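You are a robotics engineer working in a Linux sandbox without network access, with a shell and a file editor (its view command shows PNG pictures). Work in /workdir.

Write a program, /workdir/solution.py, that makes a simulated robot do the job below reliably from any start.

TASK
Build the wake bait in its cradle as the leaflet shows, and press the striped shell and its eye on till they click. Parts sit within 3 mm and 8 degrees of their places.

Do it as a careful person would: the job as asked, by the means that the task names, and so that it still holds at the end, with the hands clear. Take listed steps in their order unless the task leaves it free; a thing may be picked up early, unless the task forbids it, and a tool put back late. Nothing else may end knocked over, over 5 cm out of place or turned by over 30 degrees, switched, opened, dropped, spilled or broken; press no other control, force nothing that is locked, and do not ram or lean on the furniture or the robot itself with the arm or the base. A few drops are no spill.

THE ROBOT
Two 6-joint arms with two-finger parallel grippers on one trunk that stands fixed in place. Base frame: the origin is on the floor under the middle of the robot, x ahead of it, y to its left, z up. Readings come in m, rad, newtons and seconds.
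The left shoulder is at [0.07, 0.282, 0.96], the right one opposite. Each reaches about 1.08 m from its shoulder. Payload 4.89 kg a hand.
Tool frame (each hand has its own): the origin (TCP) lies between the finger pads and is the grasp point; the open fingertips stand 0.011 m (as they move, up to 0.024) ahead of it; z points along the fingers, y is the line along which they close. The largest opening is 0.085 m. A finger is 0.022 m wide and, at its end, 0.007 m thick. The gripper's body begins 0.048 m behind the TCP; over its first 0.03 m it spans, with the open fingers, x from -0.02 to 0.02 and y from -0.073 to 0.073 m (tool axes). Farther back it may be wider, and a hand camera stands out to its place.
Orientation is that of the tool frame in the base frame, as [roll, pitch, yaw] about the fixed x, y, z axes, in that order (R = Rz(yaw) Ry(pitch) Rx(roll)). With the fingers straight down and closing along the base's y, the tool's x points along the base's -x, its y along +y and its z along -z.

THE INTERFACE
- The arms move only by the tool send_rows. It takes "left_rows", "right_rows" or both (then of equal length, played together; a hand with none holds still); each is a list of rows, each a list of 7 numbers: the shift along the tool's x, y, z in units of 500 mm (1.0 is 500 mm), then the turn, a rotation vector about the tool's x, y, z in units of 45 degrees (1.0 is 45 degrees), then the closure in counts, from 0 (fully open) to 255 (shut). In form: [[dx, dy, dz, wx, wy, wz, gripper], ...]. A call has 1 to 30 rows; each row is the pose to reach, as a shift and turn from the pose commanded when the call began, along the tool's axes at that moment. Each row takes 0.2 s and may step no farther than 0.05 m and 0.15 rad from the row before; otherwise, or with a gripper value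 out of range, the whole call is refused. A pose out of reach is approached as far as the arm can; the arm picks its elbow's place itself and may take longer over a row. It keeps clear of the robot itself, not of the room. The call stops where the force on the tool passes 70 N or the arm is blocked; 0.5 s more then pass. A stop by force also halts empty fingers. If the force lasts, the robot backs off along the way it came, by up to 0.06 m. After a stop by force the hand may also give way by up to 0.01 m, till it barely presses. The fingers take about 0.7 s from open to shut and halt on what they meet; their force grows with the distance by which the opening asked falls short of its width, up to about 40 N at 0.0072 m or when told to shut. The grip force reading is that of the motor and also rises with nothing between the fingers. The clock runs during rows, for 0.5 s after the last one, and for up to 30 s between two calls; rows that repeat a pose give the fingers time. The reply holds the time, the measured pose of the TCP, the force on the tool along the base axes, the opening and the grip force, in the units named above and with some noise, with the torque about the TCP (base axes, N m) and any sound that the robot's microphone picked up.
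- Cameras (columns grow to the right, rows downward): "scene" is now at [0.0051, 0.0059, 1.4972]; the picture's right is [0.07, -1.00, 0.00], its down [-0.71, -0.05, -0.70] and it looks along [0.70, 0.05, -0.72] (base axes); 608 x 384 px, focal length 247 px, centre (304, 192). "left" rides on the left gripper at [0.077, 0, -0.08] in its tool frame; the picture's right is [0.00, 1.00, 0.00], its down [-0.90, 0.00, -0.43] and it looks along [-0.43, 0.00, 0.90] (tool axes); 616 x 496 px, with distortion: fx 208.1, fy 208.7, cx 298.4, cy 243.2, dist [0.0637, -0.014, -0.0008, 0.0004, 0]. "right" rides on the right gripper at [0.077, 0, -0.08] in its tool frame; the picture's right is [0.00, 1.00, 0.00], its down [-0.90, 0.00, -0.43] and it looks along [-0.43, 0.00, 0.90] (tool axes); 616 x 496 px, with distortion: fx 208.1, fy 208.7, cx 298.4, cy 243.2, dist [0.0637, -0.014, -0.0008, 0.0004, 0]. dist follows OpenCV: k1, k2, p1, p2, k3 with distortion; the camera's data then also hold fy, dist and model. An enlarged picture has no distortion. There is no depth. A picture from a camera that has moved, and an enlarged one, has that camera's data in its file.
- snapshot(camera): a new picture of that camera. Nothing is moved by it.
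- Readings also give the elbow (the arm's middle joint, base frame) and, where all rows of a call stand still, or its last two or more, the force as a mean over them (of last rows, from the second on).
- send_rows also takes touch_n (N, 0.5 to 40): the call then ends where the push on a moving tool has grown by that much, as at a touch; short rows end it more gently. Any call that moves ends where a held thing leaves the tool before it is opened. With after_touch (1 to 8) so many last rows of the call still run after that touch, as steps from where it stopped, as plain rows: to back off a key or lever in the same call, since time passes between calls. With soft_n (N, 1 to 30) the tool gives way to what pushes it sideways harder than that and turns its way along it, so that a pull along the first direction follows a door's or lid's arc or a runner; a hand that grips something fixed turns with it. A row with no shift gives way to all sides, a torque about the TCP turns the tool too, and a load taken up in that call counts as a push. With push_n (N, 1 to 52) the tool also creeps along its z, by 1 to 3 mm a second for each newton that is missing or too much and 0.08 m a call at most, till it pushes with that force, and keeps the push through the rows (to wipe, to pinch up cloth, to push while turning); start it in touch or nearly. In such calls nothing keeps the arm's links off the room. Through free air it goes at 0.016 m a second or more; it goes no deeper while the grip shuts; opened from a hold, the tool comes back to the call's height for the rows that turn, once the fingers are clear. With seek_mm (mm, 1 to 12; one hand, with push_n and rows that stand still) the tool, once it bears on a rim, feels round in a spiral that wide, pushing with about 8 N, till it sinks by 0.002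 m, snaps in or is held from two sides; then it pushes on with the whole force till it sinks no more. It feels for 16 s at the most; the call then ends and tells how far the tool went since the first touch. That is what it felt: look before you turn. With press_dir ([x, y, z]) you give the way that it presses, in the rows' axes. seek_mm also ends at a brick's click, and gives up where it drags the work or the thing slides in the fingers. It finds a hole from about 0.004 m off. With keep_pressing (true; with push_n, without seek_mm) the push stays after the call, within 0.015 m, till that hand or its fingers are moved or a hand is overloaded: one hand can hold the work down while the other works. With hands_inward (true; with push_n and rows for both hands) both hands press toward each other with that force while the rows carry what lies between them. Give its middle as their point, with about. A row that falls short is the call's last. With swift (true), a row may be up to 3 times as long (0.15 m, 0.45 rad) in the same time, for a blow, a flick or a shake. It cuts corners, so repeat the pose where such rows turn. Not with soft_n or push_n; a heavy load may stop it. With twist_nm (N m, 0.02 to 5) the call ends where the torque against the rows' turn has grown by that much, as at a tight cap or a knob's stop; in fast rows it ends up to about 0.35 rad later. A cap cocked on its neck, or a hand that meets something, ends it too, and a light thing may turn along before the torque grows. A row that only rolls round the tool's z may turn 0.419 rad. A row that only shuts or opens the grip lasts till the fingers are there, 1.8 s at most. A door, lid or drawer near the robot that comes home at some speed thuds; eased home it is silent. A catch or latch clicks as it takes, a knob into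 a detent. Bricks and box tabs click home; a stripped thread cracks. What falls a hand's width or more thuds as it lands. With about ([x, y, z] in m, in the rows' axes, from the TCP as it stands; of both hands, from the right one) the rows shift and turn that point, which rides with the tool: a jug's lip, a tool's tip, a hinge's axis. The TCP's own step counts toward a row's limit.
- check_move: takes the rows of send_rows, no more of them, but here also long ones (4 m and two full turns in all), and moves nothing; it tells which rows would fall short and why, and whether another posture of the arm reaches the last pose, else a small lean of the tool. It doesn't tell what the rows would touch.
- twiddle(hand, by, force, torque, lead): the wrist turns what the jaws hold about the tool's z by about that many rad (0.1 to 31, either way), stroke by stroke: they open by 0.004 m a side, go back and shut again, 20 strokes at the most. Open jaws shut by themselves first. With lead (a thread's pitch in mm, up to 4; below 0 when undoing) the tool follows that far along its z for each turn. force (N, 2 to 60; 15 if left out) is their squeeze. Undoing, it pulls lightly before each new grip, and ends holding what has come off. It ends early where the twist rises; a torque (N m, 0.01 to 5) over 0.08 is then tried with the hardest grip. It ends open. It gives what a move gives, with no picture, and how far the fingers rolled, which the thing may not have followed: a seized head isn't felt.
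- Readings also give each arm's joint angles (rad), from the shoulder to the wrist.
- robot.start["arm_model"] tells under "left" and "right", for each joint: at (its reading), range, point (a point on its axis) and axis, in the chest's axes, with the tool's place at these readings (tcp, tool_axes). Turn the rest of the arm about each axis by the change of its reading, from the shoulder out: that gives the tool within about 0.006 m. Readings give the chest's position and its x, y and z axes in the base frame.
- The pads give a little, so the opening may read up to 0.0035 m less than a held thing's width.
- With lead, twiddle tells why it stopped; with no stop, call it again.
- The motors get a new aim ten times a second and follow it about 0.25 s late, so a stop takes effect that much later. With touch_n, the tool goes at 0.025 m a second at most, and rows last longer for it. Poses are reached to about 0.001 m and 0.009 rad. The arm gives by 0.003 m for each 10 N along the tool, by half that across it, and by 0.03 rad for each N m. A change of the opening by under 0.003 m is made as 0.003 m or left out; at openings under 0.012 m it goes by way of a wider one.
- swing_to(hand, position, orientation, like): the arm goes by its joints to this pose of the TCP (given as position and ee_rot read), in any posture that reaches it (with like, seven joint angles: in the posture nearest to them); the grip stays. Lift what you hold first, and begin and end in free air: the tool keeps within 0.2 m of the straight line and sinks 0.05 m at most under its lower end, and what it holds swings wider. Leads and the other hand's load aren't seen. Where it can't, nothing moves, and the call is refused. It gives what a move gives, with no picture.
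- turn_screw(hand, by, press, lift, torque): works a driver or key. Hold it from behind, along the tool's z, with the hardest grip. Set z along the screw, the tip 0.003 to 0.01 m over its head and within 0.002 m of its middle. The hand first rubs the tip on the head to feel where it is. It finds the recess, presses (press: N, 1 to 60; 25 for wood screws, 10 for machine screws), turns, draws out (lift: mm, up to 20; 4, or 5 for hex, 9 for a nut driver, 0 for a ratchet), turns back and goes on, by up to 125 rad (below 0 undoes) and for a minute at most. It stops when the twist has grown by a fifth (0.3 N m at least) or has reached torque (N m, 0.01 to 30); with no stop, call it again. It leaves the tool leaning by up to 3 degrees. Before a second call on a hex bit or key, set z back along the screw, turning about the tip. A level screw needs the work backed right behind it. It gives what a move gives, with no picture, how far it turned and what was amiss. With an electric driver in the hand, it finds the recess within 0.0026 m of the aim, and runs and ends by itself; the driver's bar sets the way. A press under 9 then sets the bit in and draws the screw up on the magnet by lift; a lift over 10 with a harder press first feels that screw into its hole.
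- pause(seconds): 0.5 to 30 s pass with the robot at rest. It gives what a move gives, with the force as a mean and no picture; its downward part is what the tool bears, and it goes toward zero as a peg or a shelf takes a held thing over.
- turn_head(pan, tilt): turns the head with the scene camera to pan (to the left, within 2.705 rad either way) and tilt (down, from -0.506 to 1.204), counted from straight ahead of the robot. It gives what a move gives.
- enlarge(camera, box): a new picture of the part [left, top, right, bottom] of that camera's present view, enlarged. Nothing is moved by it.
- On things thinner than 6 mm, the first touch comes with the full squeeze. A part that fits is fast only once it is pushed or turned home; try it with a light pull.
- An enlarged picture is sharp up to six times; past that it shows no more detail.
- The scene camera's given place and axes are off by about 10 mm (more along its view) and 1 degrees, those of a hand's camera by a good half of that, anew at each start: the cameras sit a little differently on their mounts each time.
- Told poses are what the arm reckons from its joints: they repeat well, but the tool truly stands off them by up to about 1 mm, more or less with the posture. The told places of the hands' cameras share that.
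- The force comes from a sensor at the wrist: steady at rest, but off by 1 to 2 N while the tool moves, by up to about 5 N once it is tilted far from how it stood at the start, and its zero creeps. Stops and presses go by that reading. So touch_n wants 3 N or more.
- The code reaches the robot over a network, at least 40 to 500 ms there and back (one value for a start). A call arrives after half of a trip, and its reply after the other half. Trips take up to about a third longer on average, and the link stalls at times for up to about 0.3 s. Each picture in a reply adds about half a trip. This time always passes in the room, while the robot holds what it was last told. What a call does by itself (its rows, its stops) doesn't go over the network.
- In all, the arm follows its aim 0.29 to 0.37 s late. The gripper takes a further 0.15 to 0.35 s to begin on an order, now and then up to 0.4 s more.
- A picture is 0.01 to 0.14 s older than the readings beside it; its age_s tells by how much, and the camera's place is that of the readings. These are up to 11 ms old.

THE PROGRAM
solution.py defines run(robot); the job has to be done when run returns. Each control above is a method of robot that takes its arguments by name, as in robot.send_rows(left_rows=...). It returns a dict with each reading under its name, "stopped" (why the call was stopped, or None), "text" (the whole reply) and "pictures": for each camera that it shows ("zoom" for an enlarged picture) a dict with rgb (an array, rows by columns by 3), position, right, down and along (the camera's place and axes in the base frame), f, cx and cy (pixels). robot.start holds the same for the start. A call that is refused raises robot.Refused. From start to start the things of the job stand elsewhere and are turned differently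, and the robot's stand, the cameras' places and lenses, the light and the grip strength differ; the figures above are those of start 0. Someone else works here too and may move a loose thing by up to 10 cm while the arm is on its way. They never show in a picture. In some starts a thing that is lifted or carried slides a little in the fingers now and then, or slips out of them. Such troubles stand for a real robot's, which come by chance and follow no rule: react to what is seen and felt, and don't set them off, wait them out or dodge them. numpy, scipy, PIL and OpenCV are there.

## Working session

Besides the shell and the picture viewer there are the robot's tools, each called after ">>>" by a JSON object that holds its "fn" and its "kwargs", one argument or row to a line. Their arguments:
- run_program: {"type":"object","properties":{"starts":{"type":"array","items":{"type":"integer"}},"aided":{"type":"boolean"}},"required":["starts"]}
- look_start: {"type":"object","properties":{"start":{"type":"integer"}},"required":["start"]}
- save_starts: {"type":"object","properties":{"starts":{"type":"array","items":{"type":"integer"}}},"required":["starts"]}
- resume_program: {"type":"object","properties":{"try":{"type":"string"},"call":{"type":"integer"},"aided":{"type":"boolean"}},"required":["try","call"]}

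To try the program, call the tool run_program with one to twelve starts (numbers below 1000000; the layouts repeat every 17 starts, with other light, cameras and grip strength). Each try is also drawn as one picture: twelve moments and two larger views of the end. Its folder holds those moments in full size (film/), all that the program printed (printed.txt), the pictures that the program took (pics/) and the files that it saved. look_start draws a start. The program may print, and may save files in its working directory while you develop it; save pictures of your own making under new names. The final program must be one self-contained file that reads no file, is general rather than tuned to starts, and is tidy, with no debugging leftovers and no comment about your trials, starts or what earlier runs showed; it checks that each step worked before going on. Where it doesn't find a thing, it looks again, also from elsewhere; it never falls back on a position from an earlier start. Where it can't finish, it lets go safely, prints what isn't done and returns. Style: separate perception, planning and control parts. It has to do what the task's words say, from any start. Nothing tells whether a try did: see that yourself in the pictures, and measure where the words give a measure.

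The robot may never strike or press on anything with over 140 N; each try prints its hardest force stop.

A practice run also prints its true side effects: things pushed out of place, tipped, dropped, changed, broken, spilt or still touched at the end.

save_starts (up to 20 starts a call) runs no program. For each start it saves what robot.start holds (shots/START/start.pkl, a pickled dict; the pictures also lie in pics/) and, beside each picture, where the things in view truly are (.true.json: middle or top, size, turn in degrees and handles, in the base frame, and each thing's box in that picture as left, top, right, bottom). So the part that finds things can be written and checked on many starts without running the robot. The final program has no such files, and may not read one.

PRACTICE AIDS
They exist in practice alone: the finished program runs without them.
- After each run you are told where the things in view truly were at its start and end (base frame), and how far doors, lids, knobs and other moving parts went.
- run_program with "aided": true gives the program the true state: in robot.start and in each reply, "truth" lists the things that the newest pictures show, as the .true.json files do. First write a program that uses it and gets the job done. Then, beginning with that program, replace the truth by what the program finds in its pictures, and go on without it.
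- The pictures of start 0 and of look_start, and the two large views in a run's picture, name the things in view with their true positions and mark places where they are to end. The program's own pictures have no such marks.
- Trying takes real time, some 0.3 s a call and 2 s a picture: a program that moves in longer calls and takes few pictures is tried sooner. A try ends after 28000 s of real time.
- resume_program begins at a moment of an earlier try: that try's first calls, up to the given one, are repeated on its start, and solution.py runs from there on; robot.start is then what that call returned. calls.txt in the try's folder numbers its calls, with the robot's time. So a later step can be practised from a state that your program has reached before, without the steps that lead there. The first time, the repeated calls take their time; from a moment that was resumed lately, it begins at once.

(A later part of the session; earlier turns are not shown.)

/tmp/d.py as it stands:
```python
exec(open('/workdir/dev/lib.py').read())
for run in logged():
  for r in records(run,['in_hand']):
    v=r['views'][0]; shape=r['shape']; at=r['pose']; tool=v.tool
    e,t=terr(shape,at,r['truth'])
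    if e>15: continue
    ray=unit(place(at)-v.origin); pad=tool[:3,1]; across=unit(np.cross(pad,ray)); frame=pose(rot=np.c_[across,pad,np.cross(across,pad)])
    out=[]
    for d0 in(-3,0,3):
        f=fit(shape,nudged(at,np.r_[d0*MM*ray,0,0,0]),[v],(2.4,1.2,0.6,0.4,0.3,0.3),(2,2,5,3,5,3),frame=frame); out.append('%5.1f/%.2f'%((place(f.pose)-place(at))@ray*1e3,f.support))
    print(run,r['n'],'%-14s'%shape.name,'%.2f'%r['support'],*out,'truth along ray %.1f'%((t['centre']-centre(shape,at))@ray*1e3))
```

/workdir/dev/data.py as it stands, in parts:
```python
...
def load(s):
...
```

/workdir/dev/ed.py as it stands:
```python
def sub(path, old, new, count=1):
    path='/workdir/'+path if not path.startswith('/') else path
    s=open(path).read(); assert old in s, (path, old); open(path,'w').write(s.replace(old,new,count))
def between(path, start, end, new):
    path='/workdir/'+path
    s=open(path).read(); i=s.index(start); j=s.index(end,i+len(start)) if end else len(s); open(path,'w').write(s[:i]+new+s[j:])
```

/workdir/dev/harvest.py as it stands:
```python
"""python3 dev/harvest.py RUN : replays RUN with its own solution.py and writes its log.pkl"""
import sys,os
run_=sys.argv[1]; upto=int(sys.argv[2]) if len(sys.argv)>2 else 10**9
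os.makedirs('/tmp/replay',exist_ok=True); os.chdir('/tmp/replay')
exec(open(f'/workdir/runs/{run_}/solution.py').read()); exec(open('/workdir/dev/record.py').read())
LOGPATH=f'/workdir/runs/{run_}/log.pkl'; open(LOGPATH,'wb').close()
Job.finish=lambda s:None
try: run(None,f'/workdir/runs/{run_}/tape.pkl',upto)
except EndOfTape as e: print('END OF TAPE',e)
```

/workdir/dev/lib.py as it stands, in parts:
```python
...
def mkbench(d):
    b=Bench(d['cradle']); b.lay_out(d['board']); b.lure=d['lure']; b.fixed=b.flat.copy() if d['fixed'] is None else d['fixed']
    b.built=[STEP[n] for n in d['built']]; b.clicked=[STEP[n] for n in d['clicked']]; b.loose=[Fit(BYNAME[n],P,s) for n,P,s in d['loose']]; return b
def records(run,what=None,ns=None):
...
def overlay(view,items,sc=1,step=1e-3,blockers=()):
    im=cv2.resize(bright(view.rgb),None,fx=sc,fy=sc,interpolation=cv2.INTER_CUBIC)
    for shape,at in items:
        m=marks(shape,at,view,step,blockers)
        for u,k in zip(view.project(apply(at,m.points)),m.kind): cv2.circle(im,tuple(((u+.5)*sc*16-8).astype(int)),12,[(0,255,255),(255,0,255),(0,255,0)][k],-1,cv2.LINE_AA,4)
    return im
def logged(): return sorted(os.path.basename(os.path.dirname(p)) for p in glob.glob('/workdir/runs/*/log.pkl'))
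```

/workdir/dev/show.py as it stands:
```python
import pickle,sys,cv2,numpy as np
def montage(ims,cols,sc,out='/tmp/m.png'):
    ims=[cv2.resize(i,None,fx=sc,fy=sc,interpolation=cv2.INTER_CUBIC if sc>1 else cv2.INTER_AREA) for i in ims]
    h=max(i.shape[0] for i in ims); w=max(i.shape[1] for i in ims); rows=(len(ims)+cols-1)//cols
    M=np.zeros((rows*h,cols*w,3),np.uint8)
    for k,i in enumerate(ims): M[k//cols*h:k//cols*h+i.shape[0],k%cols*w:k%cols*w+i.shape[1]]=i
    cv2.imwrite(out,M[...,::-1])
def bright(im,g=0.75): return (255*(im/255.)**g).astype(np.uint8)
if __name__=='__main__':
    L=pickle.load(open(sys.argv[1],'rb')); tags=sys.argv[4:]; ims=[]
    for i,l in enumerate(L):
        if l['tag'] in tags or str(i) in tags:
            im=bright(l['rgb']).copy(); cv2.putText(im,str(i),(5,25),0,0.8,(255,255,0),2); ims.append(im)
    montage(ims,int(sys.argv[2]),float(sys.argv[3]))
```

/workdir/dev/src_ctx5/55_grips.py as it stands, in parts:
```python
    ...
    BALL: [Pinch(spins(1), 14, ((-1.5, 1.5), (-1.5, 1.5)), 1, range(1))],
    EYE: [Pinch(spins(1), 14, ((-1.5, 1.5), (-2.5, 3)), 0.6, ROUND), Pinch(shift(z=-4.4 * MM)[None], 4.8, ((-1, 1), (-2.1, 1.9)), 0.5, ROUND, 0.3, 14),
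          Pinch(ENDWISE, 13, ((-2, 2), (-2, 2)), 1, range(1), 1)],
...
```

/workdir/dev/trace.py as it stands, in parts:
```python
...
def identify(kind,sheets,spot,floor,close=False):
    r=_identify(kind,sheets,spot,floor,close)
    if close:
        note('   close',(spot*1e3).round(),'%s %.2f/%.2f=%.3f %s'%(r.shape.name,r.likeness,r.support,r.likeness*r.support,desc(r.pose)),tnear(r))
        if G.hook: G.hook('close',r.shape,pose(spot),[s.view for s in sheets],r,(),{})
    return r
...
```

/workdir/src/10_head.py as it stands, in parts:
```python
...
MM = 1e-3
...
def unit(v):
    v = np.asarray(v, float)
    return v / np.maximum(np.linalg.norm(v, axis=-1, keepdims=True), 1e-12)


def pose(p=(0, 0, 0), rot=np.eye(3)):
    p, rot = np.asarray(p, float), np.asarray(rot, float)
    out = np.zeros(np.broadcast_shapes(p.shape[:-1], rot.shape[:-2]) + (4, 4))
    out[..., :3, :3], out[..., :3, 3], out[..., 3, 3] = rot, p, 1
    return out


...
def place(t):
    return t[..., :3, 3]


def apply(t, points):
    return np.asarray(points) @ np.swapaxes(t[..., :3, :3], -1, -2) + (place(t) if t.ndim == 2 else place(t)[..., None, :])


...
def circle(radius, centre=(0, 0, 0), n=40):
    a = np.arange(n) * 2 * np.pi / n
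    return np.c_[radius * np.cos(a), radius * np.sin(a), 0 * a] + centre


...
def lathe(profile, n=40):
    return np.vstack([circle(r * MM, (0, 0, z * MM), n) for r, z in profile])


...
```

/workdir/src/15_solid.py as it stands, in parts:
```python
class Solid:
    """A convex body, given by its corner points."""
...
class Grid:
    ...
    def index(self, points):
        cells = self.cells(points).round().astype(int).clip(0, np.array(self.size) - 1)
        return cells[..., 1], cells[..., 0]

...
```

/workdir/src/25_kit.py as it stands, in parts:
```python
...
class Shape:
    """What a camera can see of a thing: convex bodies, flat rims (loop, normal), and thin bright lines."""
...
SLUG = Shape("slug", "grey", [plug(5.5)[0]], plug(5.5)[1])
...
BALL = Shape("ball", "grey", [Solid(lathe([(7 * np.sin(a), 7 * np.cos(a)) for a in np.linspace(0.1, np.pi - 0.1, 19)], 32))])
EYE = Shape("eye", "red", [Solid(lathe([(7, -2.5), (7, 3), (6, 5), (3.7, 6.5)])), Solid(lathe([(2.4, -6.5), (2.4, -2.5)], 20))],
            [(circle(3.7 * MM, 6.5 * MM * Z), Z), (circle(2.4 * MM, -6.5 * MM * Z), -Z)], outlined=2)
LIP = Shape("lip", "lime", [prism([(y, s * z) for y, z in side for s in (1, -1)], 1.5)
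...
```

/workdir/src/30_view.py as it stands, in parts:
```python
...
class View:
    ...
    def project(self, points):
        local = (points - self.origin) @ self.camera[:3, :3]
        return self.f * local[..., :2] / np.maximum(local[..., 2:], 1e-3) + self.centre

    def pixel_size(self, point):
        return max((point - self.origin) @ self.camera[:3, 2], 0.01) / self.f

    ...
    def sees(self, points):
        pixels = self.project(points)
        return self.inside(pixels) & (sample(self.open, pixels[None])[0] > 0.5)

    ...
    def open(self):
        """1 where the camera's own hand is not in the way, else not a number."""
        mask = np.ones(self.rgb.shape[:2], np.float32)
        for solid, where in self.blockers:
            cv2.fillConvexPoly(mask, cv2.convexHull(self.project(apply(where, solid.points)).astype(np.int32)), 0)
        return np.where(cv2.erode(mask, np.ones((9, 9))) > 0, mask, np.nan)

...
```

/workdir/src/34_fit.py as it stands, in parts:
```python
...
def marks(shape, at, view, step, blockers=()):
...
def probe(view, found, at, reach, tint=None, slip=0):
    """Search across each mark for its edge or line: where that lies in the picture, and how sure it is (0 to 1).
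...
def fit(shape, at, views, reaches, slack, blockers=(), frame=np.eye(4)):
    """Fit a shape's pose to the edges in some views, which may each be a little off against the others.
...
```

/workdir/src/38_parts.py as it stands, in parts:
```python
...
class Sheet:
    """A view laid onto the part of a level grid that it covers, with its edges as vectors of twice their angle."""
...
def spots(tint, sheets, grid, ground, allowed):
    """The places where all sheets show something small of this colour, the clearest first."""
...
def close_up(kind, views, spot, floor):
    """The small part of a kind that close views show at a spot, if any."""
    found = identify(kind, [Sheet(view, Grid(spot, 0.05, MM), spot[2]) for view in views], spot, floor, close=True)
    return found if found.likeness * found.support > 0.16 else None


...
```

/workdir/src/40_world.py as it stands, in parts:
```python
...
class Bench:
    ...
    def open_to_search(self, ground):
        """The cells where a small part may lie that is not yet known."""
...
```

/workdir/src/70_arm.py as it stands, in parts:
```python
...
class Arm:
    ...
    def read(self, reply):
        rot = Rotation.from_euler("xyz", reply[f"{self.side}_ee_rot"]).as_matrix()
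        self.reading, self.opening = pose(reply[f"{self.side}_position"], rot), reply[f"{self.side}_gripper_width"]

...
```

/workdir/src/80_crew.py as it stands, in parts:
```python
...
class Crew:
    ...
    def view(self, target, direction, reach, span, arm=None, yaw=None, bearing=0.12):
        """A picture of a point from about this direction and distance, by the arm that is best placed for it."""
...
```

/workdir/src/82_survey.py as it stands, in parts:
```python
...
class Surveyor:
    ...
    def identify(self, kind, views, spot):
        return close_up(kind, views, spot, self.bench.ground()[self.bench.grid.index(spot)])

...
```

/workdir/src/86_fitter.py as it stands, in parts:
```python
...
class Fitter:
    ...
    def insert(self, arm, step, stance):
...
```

```bash
cd /workdir; sed -i "s#glob.glob('/workdir/runs/\*/log.pkl'))#glob.glob('/workdir/runs/*/log.pkl') if p>'/workdir/runs/027')#" dev/lib.py; python3 /tmp/d.py
```

```text
027_start10 153 pocketed shell 0.93   0.1/0.94   0.1/0.93   0.1/0.94 truth along ray 7.0
027_start10 155 pocketed shell 0.95   0.0/0.96   0.1/0.96   0.1/0.96 truth along ray 6.6
027_start10 170 hanger         0.91   0.1/0.98   0.2/0.98   0.3/0.98 truth along ray 0.2
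027_start10 172 hanger         0.90   0.0/0.98   0.9/0.99   0.9/0.99 truth along ray -0.2
027_start10 190 hanger         0.91   0.5/0.97   0.7/0.97   0.8/0.97 truth along ray -0.2
027_start10 193 hanger         0.94   0.3/0.98   1.2/0.97   1.3/0.97 truth along ray -0.1
027_start10 212 hanger         0.91   0.7/0.96   0.7/0.96   0.8/0.96 truth along ray -0.0
027_start10 214 hanger         0.93  -1.1/0.97  -0.9/0.96   1.1/0.98 truth along ray -0.3
027_start10 231 hanger         0.92   0.5/0.98   0.6/0.98   0.7/0.98 truth along ray 0.2
027_start10 234 hanger         0.97   0.4/0.98   0.5/0.98   0.5/0.98 truth along ray -0.2
027_start10 250 slug           0.93   0.3/0.99   0.6/0.96   0.8/0.96 truth along ray 0.7
027_start10 253 slug           0.93   0.6/0.98   0.8/0.95   0.9/0.95 truth along ray 0.6
027_start10 269 slug           0.95   0.4/0.96   0.5/0.95   0.6/0.95 truth along ray 0.7
027_start10 272 slug           0.90   0.5/0.96   0.7/0.94   0.9/0.94 truth along ray 0.6
027_start10 287 slug           0.92  -0.1/0.97   0.1/0.98   0.3/0.98 truth along ray 0.6
027_start10 290 slug           0.92  -0.1/0.96   0.1/0.96   0.2/0.96 truth along ray 1.1
027_start10 307 ball           0.93   0.3/0.95   0.4/0.95   0.6/0.97 truth along ray 1.1
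027_start10 310 ball           0.92   1.6/1.00   1.7/1.00   1.7/1.00 truth along ray 0.3
027_start10 327 ball           0.98   0.0/0.99   0.1/0.99   0.2/0.99 truth along ray 0.9
027_start10 330 ball           0.95   1.3/1.00   1.4/1.00   1.5/1.00 truth along ray 0.1
027_start10 347 ball           0.84   0.7/0.92   0.9/0.91   1.1/0.91 truth along ray 1.1
027_start10 350 ball           0.81   0.4/0.84   2.4/0.91   2.6/0.91 truth along ray 0.9
027_start10 369 lip            0.94  -3.1/0.86  -1.8/0.90  -0.3/0.91 truth along ray 3.5
027_start10 371 lip            0.96  -3.4/0.88  -2.2/0.92  -1.1/0.92 truth along ray 3.3
027_start10 398 striped shell  0.95  -0.4/0.93  -0.4/0.94  -0.3/0.94 truth along ray -7.7
027_start10 400 striped shell  0.97   0.3/0.95   0.3/0.95   0.8/0.87 truth along ray -7.3
027_start10 445 eye            0.92  -3.1/0.78   2.7/0.96   3.3/0.96 truth along ray -0.2
027_start10 447 eye            0.79  -1.7/0.74  -0.7/0.77   2.7/0.89 truth along ray -1.6
027_start10 459 eye            0.70  -0.4/0.70   4.5/0.96   4.6/0.98 truth along ray 2.5
027_start10 465 eye            0.73   4.2/0.99   4.5/1.00   4.6/1.00 truth along ray 1.9
027_start10 520 eye            0.73   1.3/0.76   4.4/0.99   4.6/0.99 truth along ray 1.7
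027_start10 580 eye            0.76   2.3/0.88   4.6/1.00   4.8/1.00 truth along ray 1.8
027_start10 653 eye            1.00   2.0/1.00   2.1/1.00   2.1/1.00 truth along ray 0.1
027_start10 655 eye            1.00   1.7/1.00   1.8/1.00   1.9/1.00 truth along ray 0.1
027_start2 152 pocketed shell 0.97   0.1/0.97   0.1/0.97   0.1/0.97 truth along ray 6.8
027_start2 155 pocketed shell 0.98   0.0/0.98   0.0/0.98   0.0/0.98 truth along ray 8.3
027_start2 170 hanger         0.93  -0.2/0.94   0.4/0.95   0.6/0.95 truth along ray 0.3
027_start2 173 hanger         0.92   0.1/0.99   0.4/0.99   0.5/0.98 truth along ray -0.1
027_start2 190 hanger         0.90   0.0/0.97   0.1/0.96   0.6/0.94 truth along ray -0.1
027_start2 192 hanger         0.91  -0.0/0.98   0.1/0.98   0.2/0.96 truth along ray 0.1
027_start2 209 hanger         0.75  -0.8/0.81  -0.4/0.79   1.4/0.80 truth along ray 3.7
027_start2 212 hanger         0.80  -0.6/0.80   0.1/0.82   0.9/0.80 truth along ray 3.1
027_start2 241 hanger         0.91   0.1/0.98   0.4/0.98   0.8/0.98 truth along ray -0.3
027_start2 244 hanger         0.94   0.3/0.99   0.5/0.99   0.7/0.98 truth along ray 0.6
027_start2 261 slug           0.94   0.3/0.95   0.4/0.95   0.6/0.95 truth along ray 1.4
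027_start2 264 slug           0.92   0.6/0.98   0.7/0.97   0.8/0.97 truth along ray 0.4
027_start2 280 slug           0.93   0.0/0.95   0.2/0.95   0.3/0.96 truth along ray 0.5
027_start2 283 slug           0.94   0.2/0.98   0.3/0.97   0.4/0.97 truth along ray 1.5
027_start2 299 slug           0.95   0.7/0.98   0.8/0.98   0.9/0.99 truth along ray 1.1
027_start2 302 slug           0.92   0.8/0.97   1.0/0.97   1.1/0.97 truth along ray 0.8
027_start2 319 ball           0.95  -0.2/0.99  -0.1/0.99   0.0/0.98 truth along ray -0.0
027_start2 322 ball           0.98   0.3/0.98   0.4/0.98   0.4/0.98 truth along ray -0.5
027_start2 341 ball           0.95   0.5/0.98   0.6/0.98   0.7/0.98 truth along ray -0.4
027_start2 343 ball           1.00   0.7/1.00   0.8/1.00   0.9/1.00 truth along ray 0.2
027_start2 365 ball           0.99   0.4/1.00   0.5/1.00   0.8/1.00 truth along ray -0.5
027_start2 368 ball           0.90   0.8/0.95   0.9/0.96   1.1/0.96 truth along ray -0.5
027_start2 384 lip            1.00  -2.7/0.98  -0.9/1.00   1.6/1.00 truth along ray -0.9
027_start2 386 lip            1.00  -2.8/1.00  -0.7/1.00   1.2/1.00 truth along ray -0.7
027_start2 425 striped shell  0.88  -0.1/0.91  -0.1/0.91  -0.0/0.91 truth along ray -6.5
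027_start2 428 striped shell  0.86  -0.6/0.86  -0.6/0.86  -0.6/0.86 truth along ray -7.6
027_start2 457 eye            0.87   2.7/1.00   2.7/1.00   2.8/1.00 truth along ray -1.0
027_start2 460 eye            1.00   1.4/1.00   1.5/1.00   1.6/1.00 truth along ray -2.0
027_start4 178 pocketed shell 0.98   0.1/0.99   0.1/0.99   0.1/0.99 truth along ray 7.2
027_start4 180 pocketed shell 0.98   0.1/0.98   0.1/0.98   0.1/0.98 truth along ray 7.7
027_start4 196 hanger         0.95  -0.2/0.97  -0.1/0.97   0.0/0.98 truth along ray -0.3
027_start4 198 hanger         0.94  -0.4/0.98  -0.3/0.98  -0.2/0.96 truth along ray -0.2
027_start4 214 hanger         0.88  -0.5/0.97  -0.5/0.97  -0.3/0.96 truth along ray -1.1
027_start4 216 hanger         0.94  -0.8/0.93  -0.7/0.95  -0.2/0.97 truth along ray -1.3
027_start4 232 hanger         0.87   0.5/0.94   0.6/0.95   1.4/0.95 truth along ray -0.2
027_start4 234 hanger         0.90   0.2/0.98   0.8/0.97   2.1/0.98 truth along ray 0.6
027_start4 250 hanger         0.92   0.2/0.89   0.5/0.91   0.9/0.91 truth along ray 0.6
027_start4 252 hanger         0.88   0.2/0.83   0.6/0.88   1.1/0.89 truth along ray 0.8
027_start4 269 slug           0.94   0.2/0.99   0.4/0.98   0.5/0.98 truth along ray 0.5
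027_start4 330 slug           0.93  -0.3/0.99  -0.2/0.98  -0.1/0.98 truth along ray -0.2
027_start4 332 slug           0.92   0.3/0.97   0.5/0.95   0.6/0.95 truth along ray -0.3
027_start4 408 slug           0.94  -0.5/0.98  -0.4/0.98  -0.3/0.98 truth along ray 0.5
027_start4 410 slug           0.87   0.1/0.92   0.3/0.92   0.4/0.92 truth along ray 0.0
```

```bash
cd /workdir; grep -h "jaws 8.3" runs/02[67]*/trace.txt; cat > /tmp/d.py <<'E'
exec(open('/workdir/dev/lib.py').read())
ims=[]
for run,ns in (('027_start10',(445,447,653,655,648)),('027_start2',(457,460))):
  for r in records(run,['in_hand','approach'],ns):
    v=r['views'][0]; im=overlay(v,[(EYE,r['pose'])],2,0.7e-3); c=(v.project(place(r['pose']))*2).astype(int)
    im=cv2.getRectSubPix(im,(400,400),tuple(map(float,c))); ims.append(im)
montage(ims,4,1)
E
python3 /tmp/d.py
```

```text
[ 481   123]    jaws 8.3 -> 14.0
[ 500   125]    jaws 8.3 -> 14.0
[ 520   127]    jaws 8.3 -> 14.0
[ 598   132]    jaws 8.3 -> 14.0
[ 305    56]    jaws 8.3 -> 14.0
[ 325    58]    jaws 8.3 -> 14.0
[ 345    60]    jaws 8.3 -> 14.0
[ 456    69]    jaws 8.3 -> 14.0
[ 651    73]    jaws 8.3 -> 14.0
[ 317    55]    jaws 8.3 -> 14.0
[ 339    57]    jaws 8.3 -> 14.0
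[ 363    60]    jaws 8.3 -> 14.0
[ 455    67]    jaws 8.3 -> 14.0
```

View /tmp/m.png

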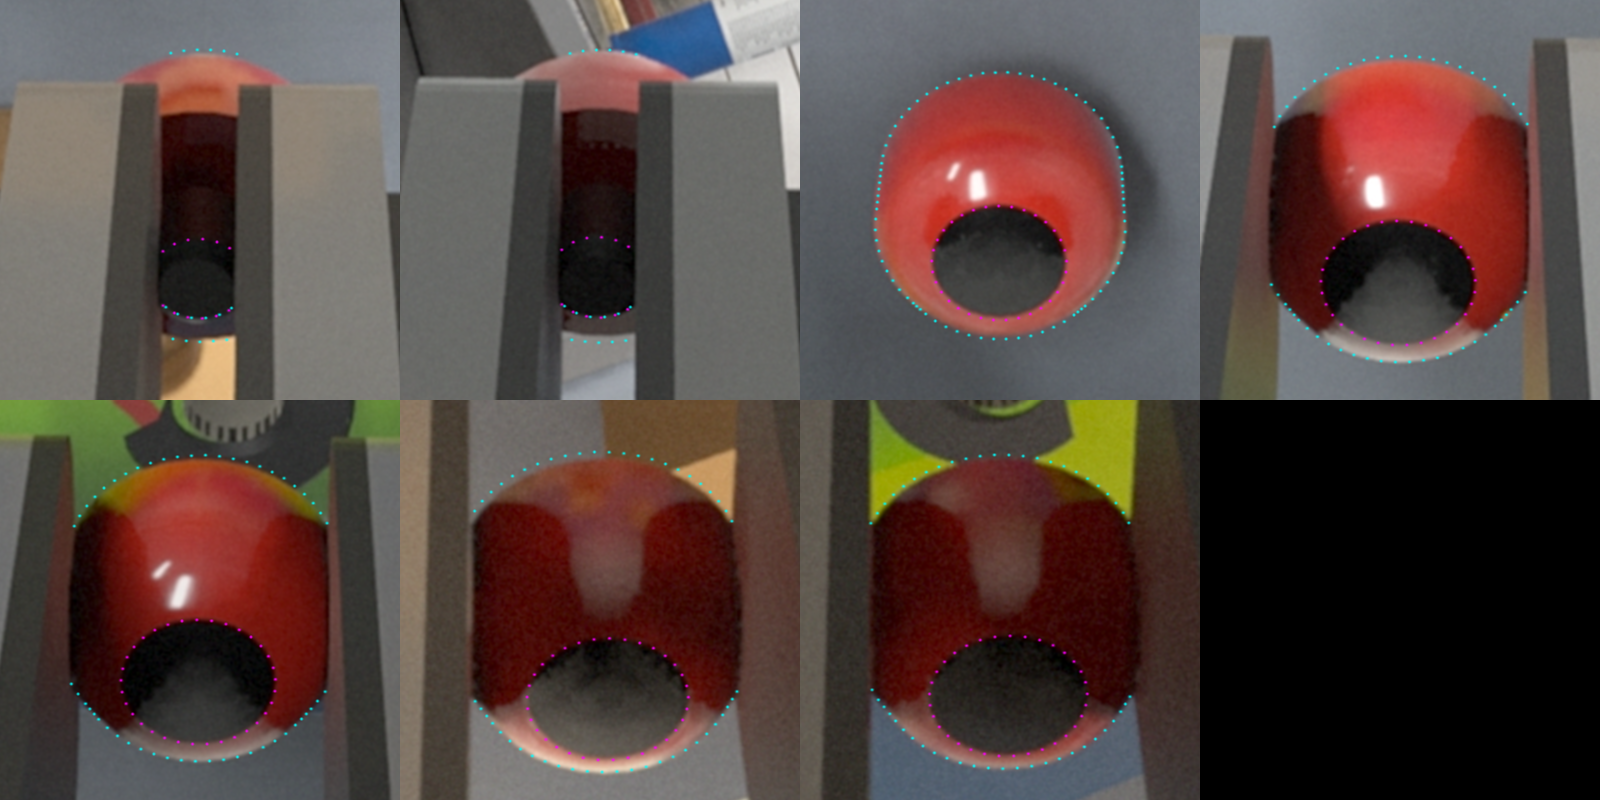

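```bash
cd /workdir; cat > /tmp/d.py <<'E'
exec(open('/workdir/dev/lib.py').read())
def eye(p):
    zb,z1,r2,z2,rt,zt=p
    return Shape("eye","red",[Solid(lathe([(7,zb),(7,z1),(r2,z2),(rt,zt)],80)),Solid(lathe([(2.4,-6.5),(2.4,zb)],20))],[(circle(rt*MM,zt*MM*Z),Z),(circle(2.4*MM,-6.5*MM*Z),-Z)],outlined=2)
R=[]
for run in logged():
  for r in records(run,['in_hand','approach','close','sits','confirm']):
    if (r.get('shape') or r.get('kind')) is not EYE: continue
    if r['what']=='close':
        f=close_up((EYE,),r['views'],r['spot'],0.7485)
        if f is None: continue
        r['pose']=f.pose
    if r['what']=='in_hand' and 440<r['n']<600 and '10' in run: continue
    R.append(r)
print([(r['what'],r['n']) for r in R])
def score(p,show=False):
    s=eye(p); out=[]
    for r in R:
        V=r['views']; at=r['pose']; ray=unit(place(at)-V[0].origin); a=unit(np.cross(ray,X)); frame=pose(rot=np.c_[a,np.cross(ray,a),ray])
        f=fit(s,at,V,(0.8,0.5,0.3),(1,1,3,3,3,3),frame=frame); m=[]
        for v in V:
            k=marks(s,f.pose,v,0.5*MM); e,sure=probe(v,k,f.pose,0.4*MM); d=((e-v.project(apply(f.pose,k.points)))*k.across).sum(1)*v.pixel_size(place(at))/MM
            if len(V)==1: m.append((np.minimum(d**2,0.04)*sure).sum()/sure.sum())
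        dd=(place(f.pose)-place(at))@ray*1e3
        if m: out.append(np.mean(m)+(0.001*dd**2 if r['what']!='sits' else 0))
        if show: print(r['what'],r['n'],'%.1f %.2f'%(dd,f.support),np.sqrt(m), 'z %.1f'%(f.pose[2,3]*1e3))
    return np.mean(out)
from scipy.optimize import minimize
p0=np.array([-2.5,3,6,5,3.7,6.5]); print(score(p0,True))
o=minimize(score,p0,method='Nelder-Mead',options=dict(initial_simplex=np.vstack([p0,p0+np.diag([.3,-.4,-.2,-.2,-.1,-.2])]),maxfev=120)); print(o.x,o.fun); score(o.x,True)
E
python3 /tmp/d.py
```

```text
[('close', 76), ('approach', 440), ('confirm', 643), ('approach', 648), ('in_hand', 653), ('in_hand', 655), ('sits', 663), ('close', 83), ('approach', 452), ('in_hand', 457), ('in_hand', 460), ('sits', 480), ('close', 78)]
close 76 -0.1 0.93 [] z 755.2
approach 440 0.8 1.00 [0.09] z 754.2
confirm 643 0.7 0.91 [] z 755.0
approach 648 0.8 1.00 [0.1] z 754.9
in_hand 653 2.1 1.00 [0.03] z 788.4
in_hand 655 1.8 1.00 [0.03] z 817.5
sits 663 0.1 1.00 [0.08] z 801.4
close 83 0.4 0.88 [] z 755.4
approach 452 1.7 1.00 [0.1] z 754.3
in_hand 457 2.7 1.00 [0.05] z 789.1
in_hand 460 1.5 1.00 [0.04] z 817.7
sits 480 1.5 1.00 [0.08] z 800.0
close 78 0.4 0.95 [] z 754.1
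0.007479668173415203
[-2.13  2.95  5.82  5.1   3.65  6.43] 0.0023545099350736737
close 76 -0.4 0.93 [] z 755.4
approach 440 -0.4 1.00 [0.07] z 755.3
confirm 643 0.9 1.00 [] z 754.9
approach 648 -0.3 1.00 [0.04] z 755.8
in_hand 653 -0.0 1.00 [0.03] z 790.1
in_hand 655 -0.3 1.00 [0.03] z 819.1
sits 663 -0.8 1.00 [0.04] z 802.1
close 83 0.3 0.98 [] z 755.5
approach 452 -0.0 1.00 [0.05] z 755.7
in_hand 457 0.6 1.00 [0.05] z 790.7
in_hand 460 -0.6 1.00 [0.04] z 819.2
sits 480 -0.5 1.00 [0.06] z 801.6
close 78 0.1 0.99 [] z 754.4
```

```bash
cd /workdir; cat > /tmp/e.py <<'E'
import sys; sys.path.insert(0,'/workdir/dev')
from ed import *
sub('src/25_kit.py','''[Solid(lathe([(7, -2.5), (7, 3), (6, 5), (3.7, 6.5)])), Solid(lathe([(2.4, -6.5), (2.4, -2.5)], 20))],
            [(circle(3.7 * MM, 6.5 * MM * Z), Z),''','''[Solid(lathe([(7, -2.15), (7, 2.95), (5.8, 5.1), (3.65, 6.45)])), Solid(lathe([(2.4, -6.5), (2.4, -2.15)], 20))],
            [(circle(3.65 * MM, 6.45 * MM * Z), Z),''')
sub('src/55_grips.py','((-1.5, 1.5), (-2.5, 3)), 0.6','((-1.5, 1.5), (-2.1, 3)), 0.65')
E
python3 /tmp/e.py; tail -1 /tmp/h4.txt; cat > /tmp/d.py <<'E'
exec(open('/workdir/dev/lib.py').read())
for r in records('027_start4',['sweep']):
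    b=mkbench(r['after']); V=r['views']; t0=time.time()
    sheets,ground=[Sheet(v,b.grid,b.board[2,3]+10*MM) for v in V],b.ground()
    S=spots('grey',sheets,b.grid,ground,b.open_to_search(ground))
    print(r['n'],len(V),len(S),'%.1fs'%(time.time()-t0))
    for t in r['truth']:
        if 'slug' in t['name'] or 'rattle' in t['name']:
            d=[np.linalg.norm((s-t['centre'])[:2]) for s in S]; i=int(np.argmin(d))
            f=identify((SLUG,BALL),sheets,S[i],ground[b.grid.index(S[i])])
            print('   ',t['name'],t['centre'],'rank',i,'d %.1f'%(d[i]*1e3),'%.0f'%(S[i][2]*1e3),f.shape.name,'%.2f/%.2f'%(f.likeness,f.support),'e %.1f'%(np.linalg.norm(place(f.pose)-t['centre'])*1e3))
    if r['n']>400: break
ims=[]
for s in sheets:
    if s.view.sees(np.array([[.801,.261,.755]]))[0]:
        c=s.view.project(np.array([.801,.261,.755])); ims.append(cv2.resize(cv2.getRectSubPix(bright(s.view.rgb),(100,100),tuple(map(float,c))),None,fx=3,fy=3,interpolation=cv2.INTER_CUBIC))
montage(ims,4,1)
E
python3 /tmp/d.py
```

```text
[ 779   350]    close [689.  64. 756.] slug 0.30/0.45=0.135 [687.1  70.9 753.6] rpy [91.4  5.4  0.8] false
71 15 186 3.1s
    ballast slug [0.755, 0.347, 0.758] rank 8 d 0.9 767 slug 0.40/0.76 e 0.8
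    rattle ball [0.721, 0.255, 0.767] rank 2 d 0.9 770 ball 0.47/0.62 e 1.7
    ballast slug [0.692, 0.095, 0.758] rank 15 d 7.6 755 ball 0.29/0.29 e 9.3
    rattle ball [0.771, 0.255, 0.767] rank 1 d 0.9 770 ball 0.53/0.66 e 1.4
    ballast slug [0.692, 0.295, 0.758] rank 18 d 1.8 767 slug 0.36/0.67 e 1.0
    rattle ball [0.821, 0.255, 0.767] rank 0 d 0.5 770 ball 0.52/0.67 e 1.7
309 15 234 2.9s
    ballast slug [0.801, 0.261, 0.755] rank 54 d 9.3 806 slug 0.26/0.43 e 4.5
    rattle ball [0.721, 0.255, 0.767] rank 1 d 0.9 770 ball 0.49/0.61 e 2.1
    ballast slug [0.692, 0.095, 0.758] rank 12 d 1.6 788 slug 0.30/0.71 e 2.4
    rattle ball [0.771, 0.255, 0.767] rank 0 d 0.5 767 ball 0.53/0.74 e 1.2
    ballast slug [0.692, 0.295, 0.758] rank 11 d 5.6 755 slug 0.36/0.62 e 1.2
    rattle ball [0.821, 0.255, 0.767] rank 2 d 0.9 770 ball 0.43/0.73 e 1.0
387 15 226 2.7s
    ballast slug [0.801, 0.261, 0.755] rank 59 d 7.6 800 slug 0.25/0.69 e 4.4
    rattle ball [0.721, 0.255, 0.767] rank 0 d 0.9 770 ball 0.46/0.56 e 2.7
    ballast slug [0.71, 0.126, 0.758] rank 9 d 5.8 755 slug 0.37/0.69 e 1.8
    rattle ball [0.771, 0.255, 0.767] rank 1 d 0.5 770 ball 0.49/0.57 e 1.8
    ballast slug [0.777, 0.098, 0.782] rank 43 d 9.6 809 ball 0.33/0.47 e 9.1
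    rattle ball [0.821, 0.255, 0.767] rank 2 d 1.0 770 ball 0.42/0.70 e 2.2
489 15 224 2.8s
    ballast slug [0.801, 0.261, 0.755] rank 83 d 2.3 758 slug 0.37/0.68 e 1.6
    rattle ball [0.721, 0.255, 0.767] rank 1 d 0.9 770 ball 0.47/0.57 e 2.0
    ballast slug [0.778, 0.074, 0.782] rank 5 d 11.6 806 slug 0.33/0.47 e 22.6
    rattle ball [0.771, 0.255, 0.767] rank 0 d 0.5 770 ball 0.50/0.71 e 1.7
    ballast slug [0.777, 0.098, 0.782] rank 17 d 9.3 806 ball 0.43/0.35 e 6.8
    rattle ball [0.821, 0.255, 0.767] rank 2 d 0.9 770 ball 0.49/0.64 e 1.2
```

View /tmp/m.png

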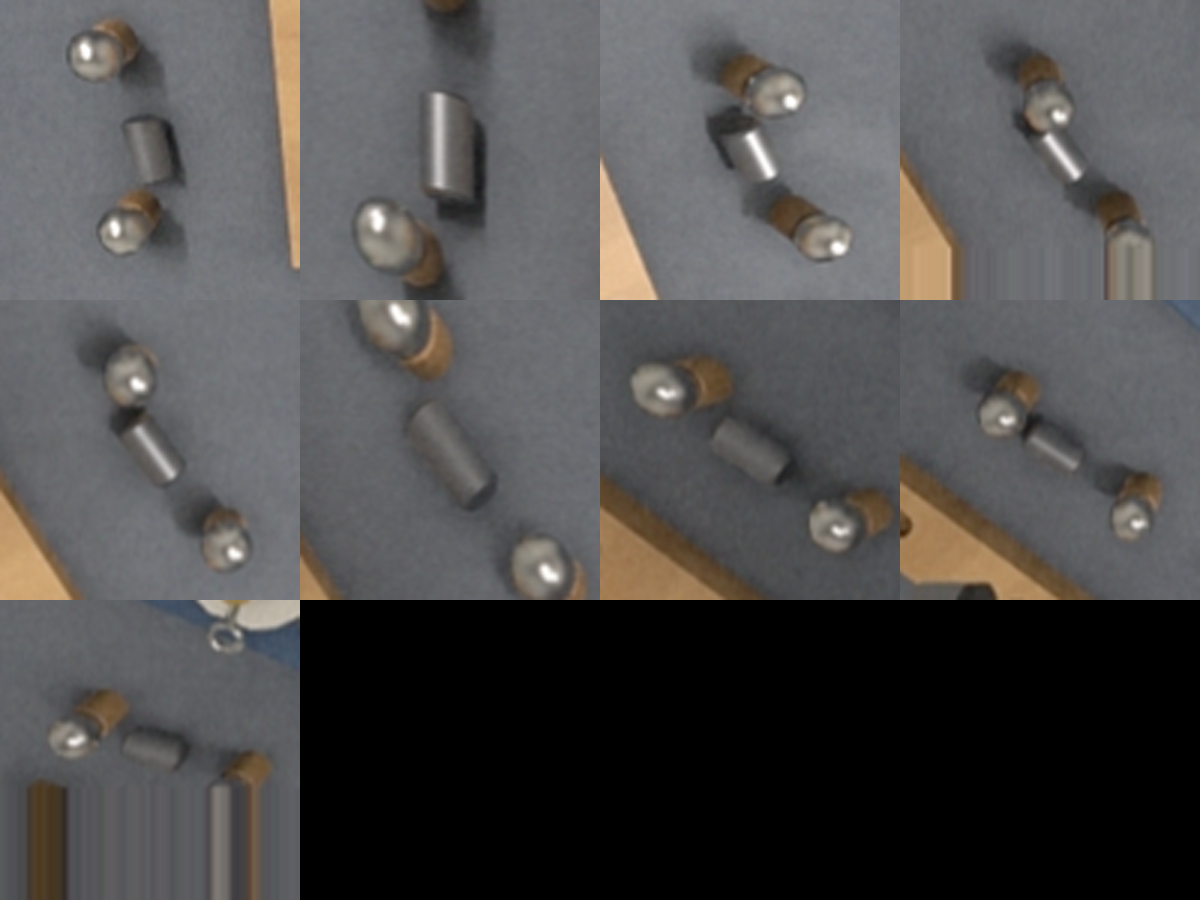

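```bash
cd /workdir; pkill -f harvest.py; cat dev/off.py; cat dev/mkbench.py; python3 - <<'E'
import pickle
d=pickle.load(open('/workdir/runs/024_start0/out.pkl','rb')); print(d.keys(),len(d['survey']),len(d['close']),[t for t,_ in d['close']][:3])
E
```

```text
import glob,pickle,sys,time
exec(''.join(open(f).read() for f in sorted(glob.glob('/workdir/src/*.py'))))
sys.path.insert(0,'/workdir/dev')
from show import montage,bright
np.set_printoptions(precision=3,suppress=True,linewidth=170)
def cams(start):
    d=pickle.load(open(f'/workdir/shots/{start%17}/start.pkl','rb')); c=np.array(d['chest position'])
    return {h:HandCamera(d['pictures'][h],pose(d['arm_model'][h]['tcp']+c,np.transpose(d['arm_model'][h]['tool_axes']))) for h in('left','right')}
def overlay(view,items,crop=None,sc=1,step=1e-3):
    im=cv2.resize(bright(view.rgb),None,fx=sc,fy=sc,interpolation=cv2.INTER_CUBIC)
    for shape,at in items:
        m=marks(shape,at,view,step)
        for u,k in zip(view.project(apply(at,m.points)),m.kind): cv2.circle(im,tuple(((u+.5)*sc*16-8).astype(int)),12,[(0,255,255),(255,0,255),(0,255,0)][k],-1,cv2.LINE_AA,4)
    if crop is not None:
        c,h=crop; u=(view.project(c)*sc).astype(int); im=cv2.getRectSubPix(im,(h,h),(float(u[0]),float(u[1])))
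    return im
def desc(T): return f"{place(T)*1e3} rpy {Rotation.from_matrix(T[:3,:3]).as_euler('xyz',degrees=True)}"

def loadlog(run):
    L=pickle.load(open(f'/workdir/runs/{run}/log.pkl','rb')); V=[]
    for l in L:
        c=l['camera']; v=View(dict(l,position=c[:3,3],right=c[:3,0],down=c[:3,1],along=c[:3,2]),np.eye(4),[(box(*b),l['tool']) for b in hand_blocks(l['w']) if b[2][1]>-80]); v.tool=l['tool']; v.tag=l['tag']; v.hand=l['hand']; v.w=l['w']; V.append(v)
    return V

import json
def truths(s):
    th={}
    for c in ('scene','right','left'):
        for t in json.load(open(f'/workdir/shots/{s%17}/pics/000_{c}.true.json'))['things']: th[(t['name'],tuple(t['centre']))]=t
    return list(th.values())
def kins(s):
    d=pickle.load(open(f'/workdir/shots/{s%17}/start.pkl','rb')); return {h:Kinematics(d['arm_model'][h],np.array(d['chest position'])) for h in('left','right')}
exec(open('/workdir/dev/benches.py').read())
B=pickle.load(open('/workdir/dev/boards.pkl','rb'))
for s in map(int,sys.argv[1:]):
    d=load(s); b=Bench(d['cradle']); V=d['V']; b.lay_out(level(B[s]))
    pts=apply(b.board,corners(np.linspace(-.16,.16,17),np.linspace(-.27,.27,28),(0,)))
    for l in d['L']: l.board_colour=median_colour([v for v in V if v.lens is l],pts)
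    g=Grid(place(b.board),(0.3,0.41),3*MM); L=[]
    for sh,h in((POCKETED,SHELL_DEPTH),(STRIPED,4*MM)):
        b.add(find_large(sh,V,g,b.board[2,3]+h,3,g.footprint(apply(b.board,BOARD_EDGE),0.04)))
    b.furnish(V)
    for n,P in pickle.load(open(f'/workdir/dev/close{s}.pkl','rb')):
        if n!='ball' and all(distance(P,p.pose)>.005 for p in b.loose): b.add(Fit(SH[n],P,1))
    for t in truths(s):
        if 'rattle' in t['name']: b.add(Fit(BALL,pose(t['centre']),1))
    pickle.dump((b.cradle,b.board,b.fixed,[(p.shape.name,p.pose) for p in b.loose]),open(f'/workdir/dev/bench{s}.pkl','wb'))
dict_keys(['tc', 'survey', 'truth', 'cradle', 'board', 'lens', 'close']) 15 10 [{'name': 'lure eye', 'centre': [0.86, -0.222, 0.756], 'size': [0.014, 0.014, 0.013], 'yaw': -131.0, 'tilt': 0, 'foot_top_z': [0.749, 0.762]}, {'name': 'diving lip', 'centre': [0.73, -0.22, 0.768], 'size': [0.003, 0.048, 0.035], 'yaw': -90.0, 'tilt': 0, 'foot_top_z': [0.751, 0.786]}, {'name': 'hook hanger', 'centre': [0.906, -0.192, 0.758], 'size': [0.034, 0.01, 0.018], 'yaw': -56.0, 'tilt': 0, 'foot_top_z': [0.749, 0.767]}]
```

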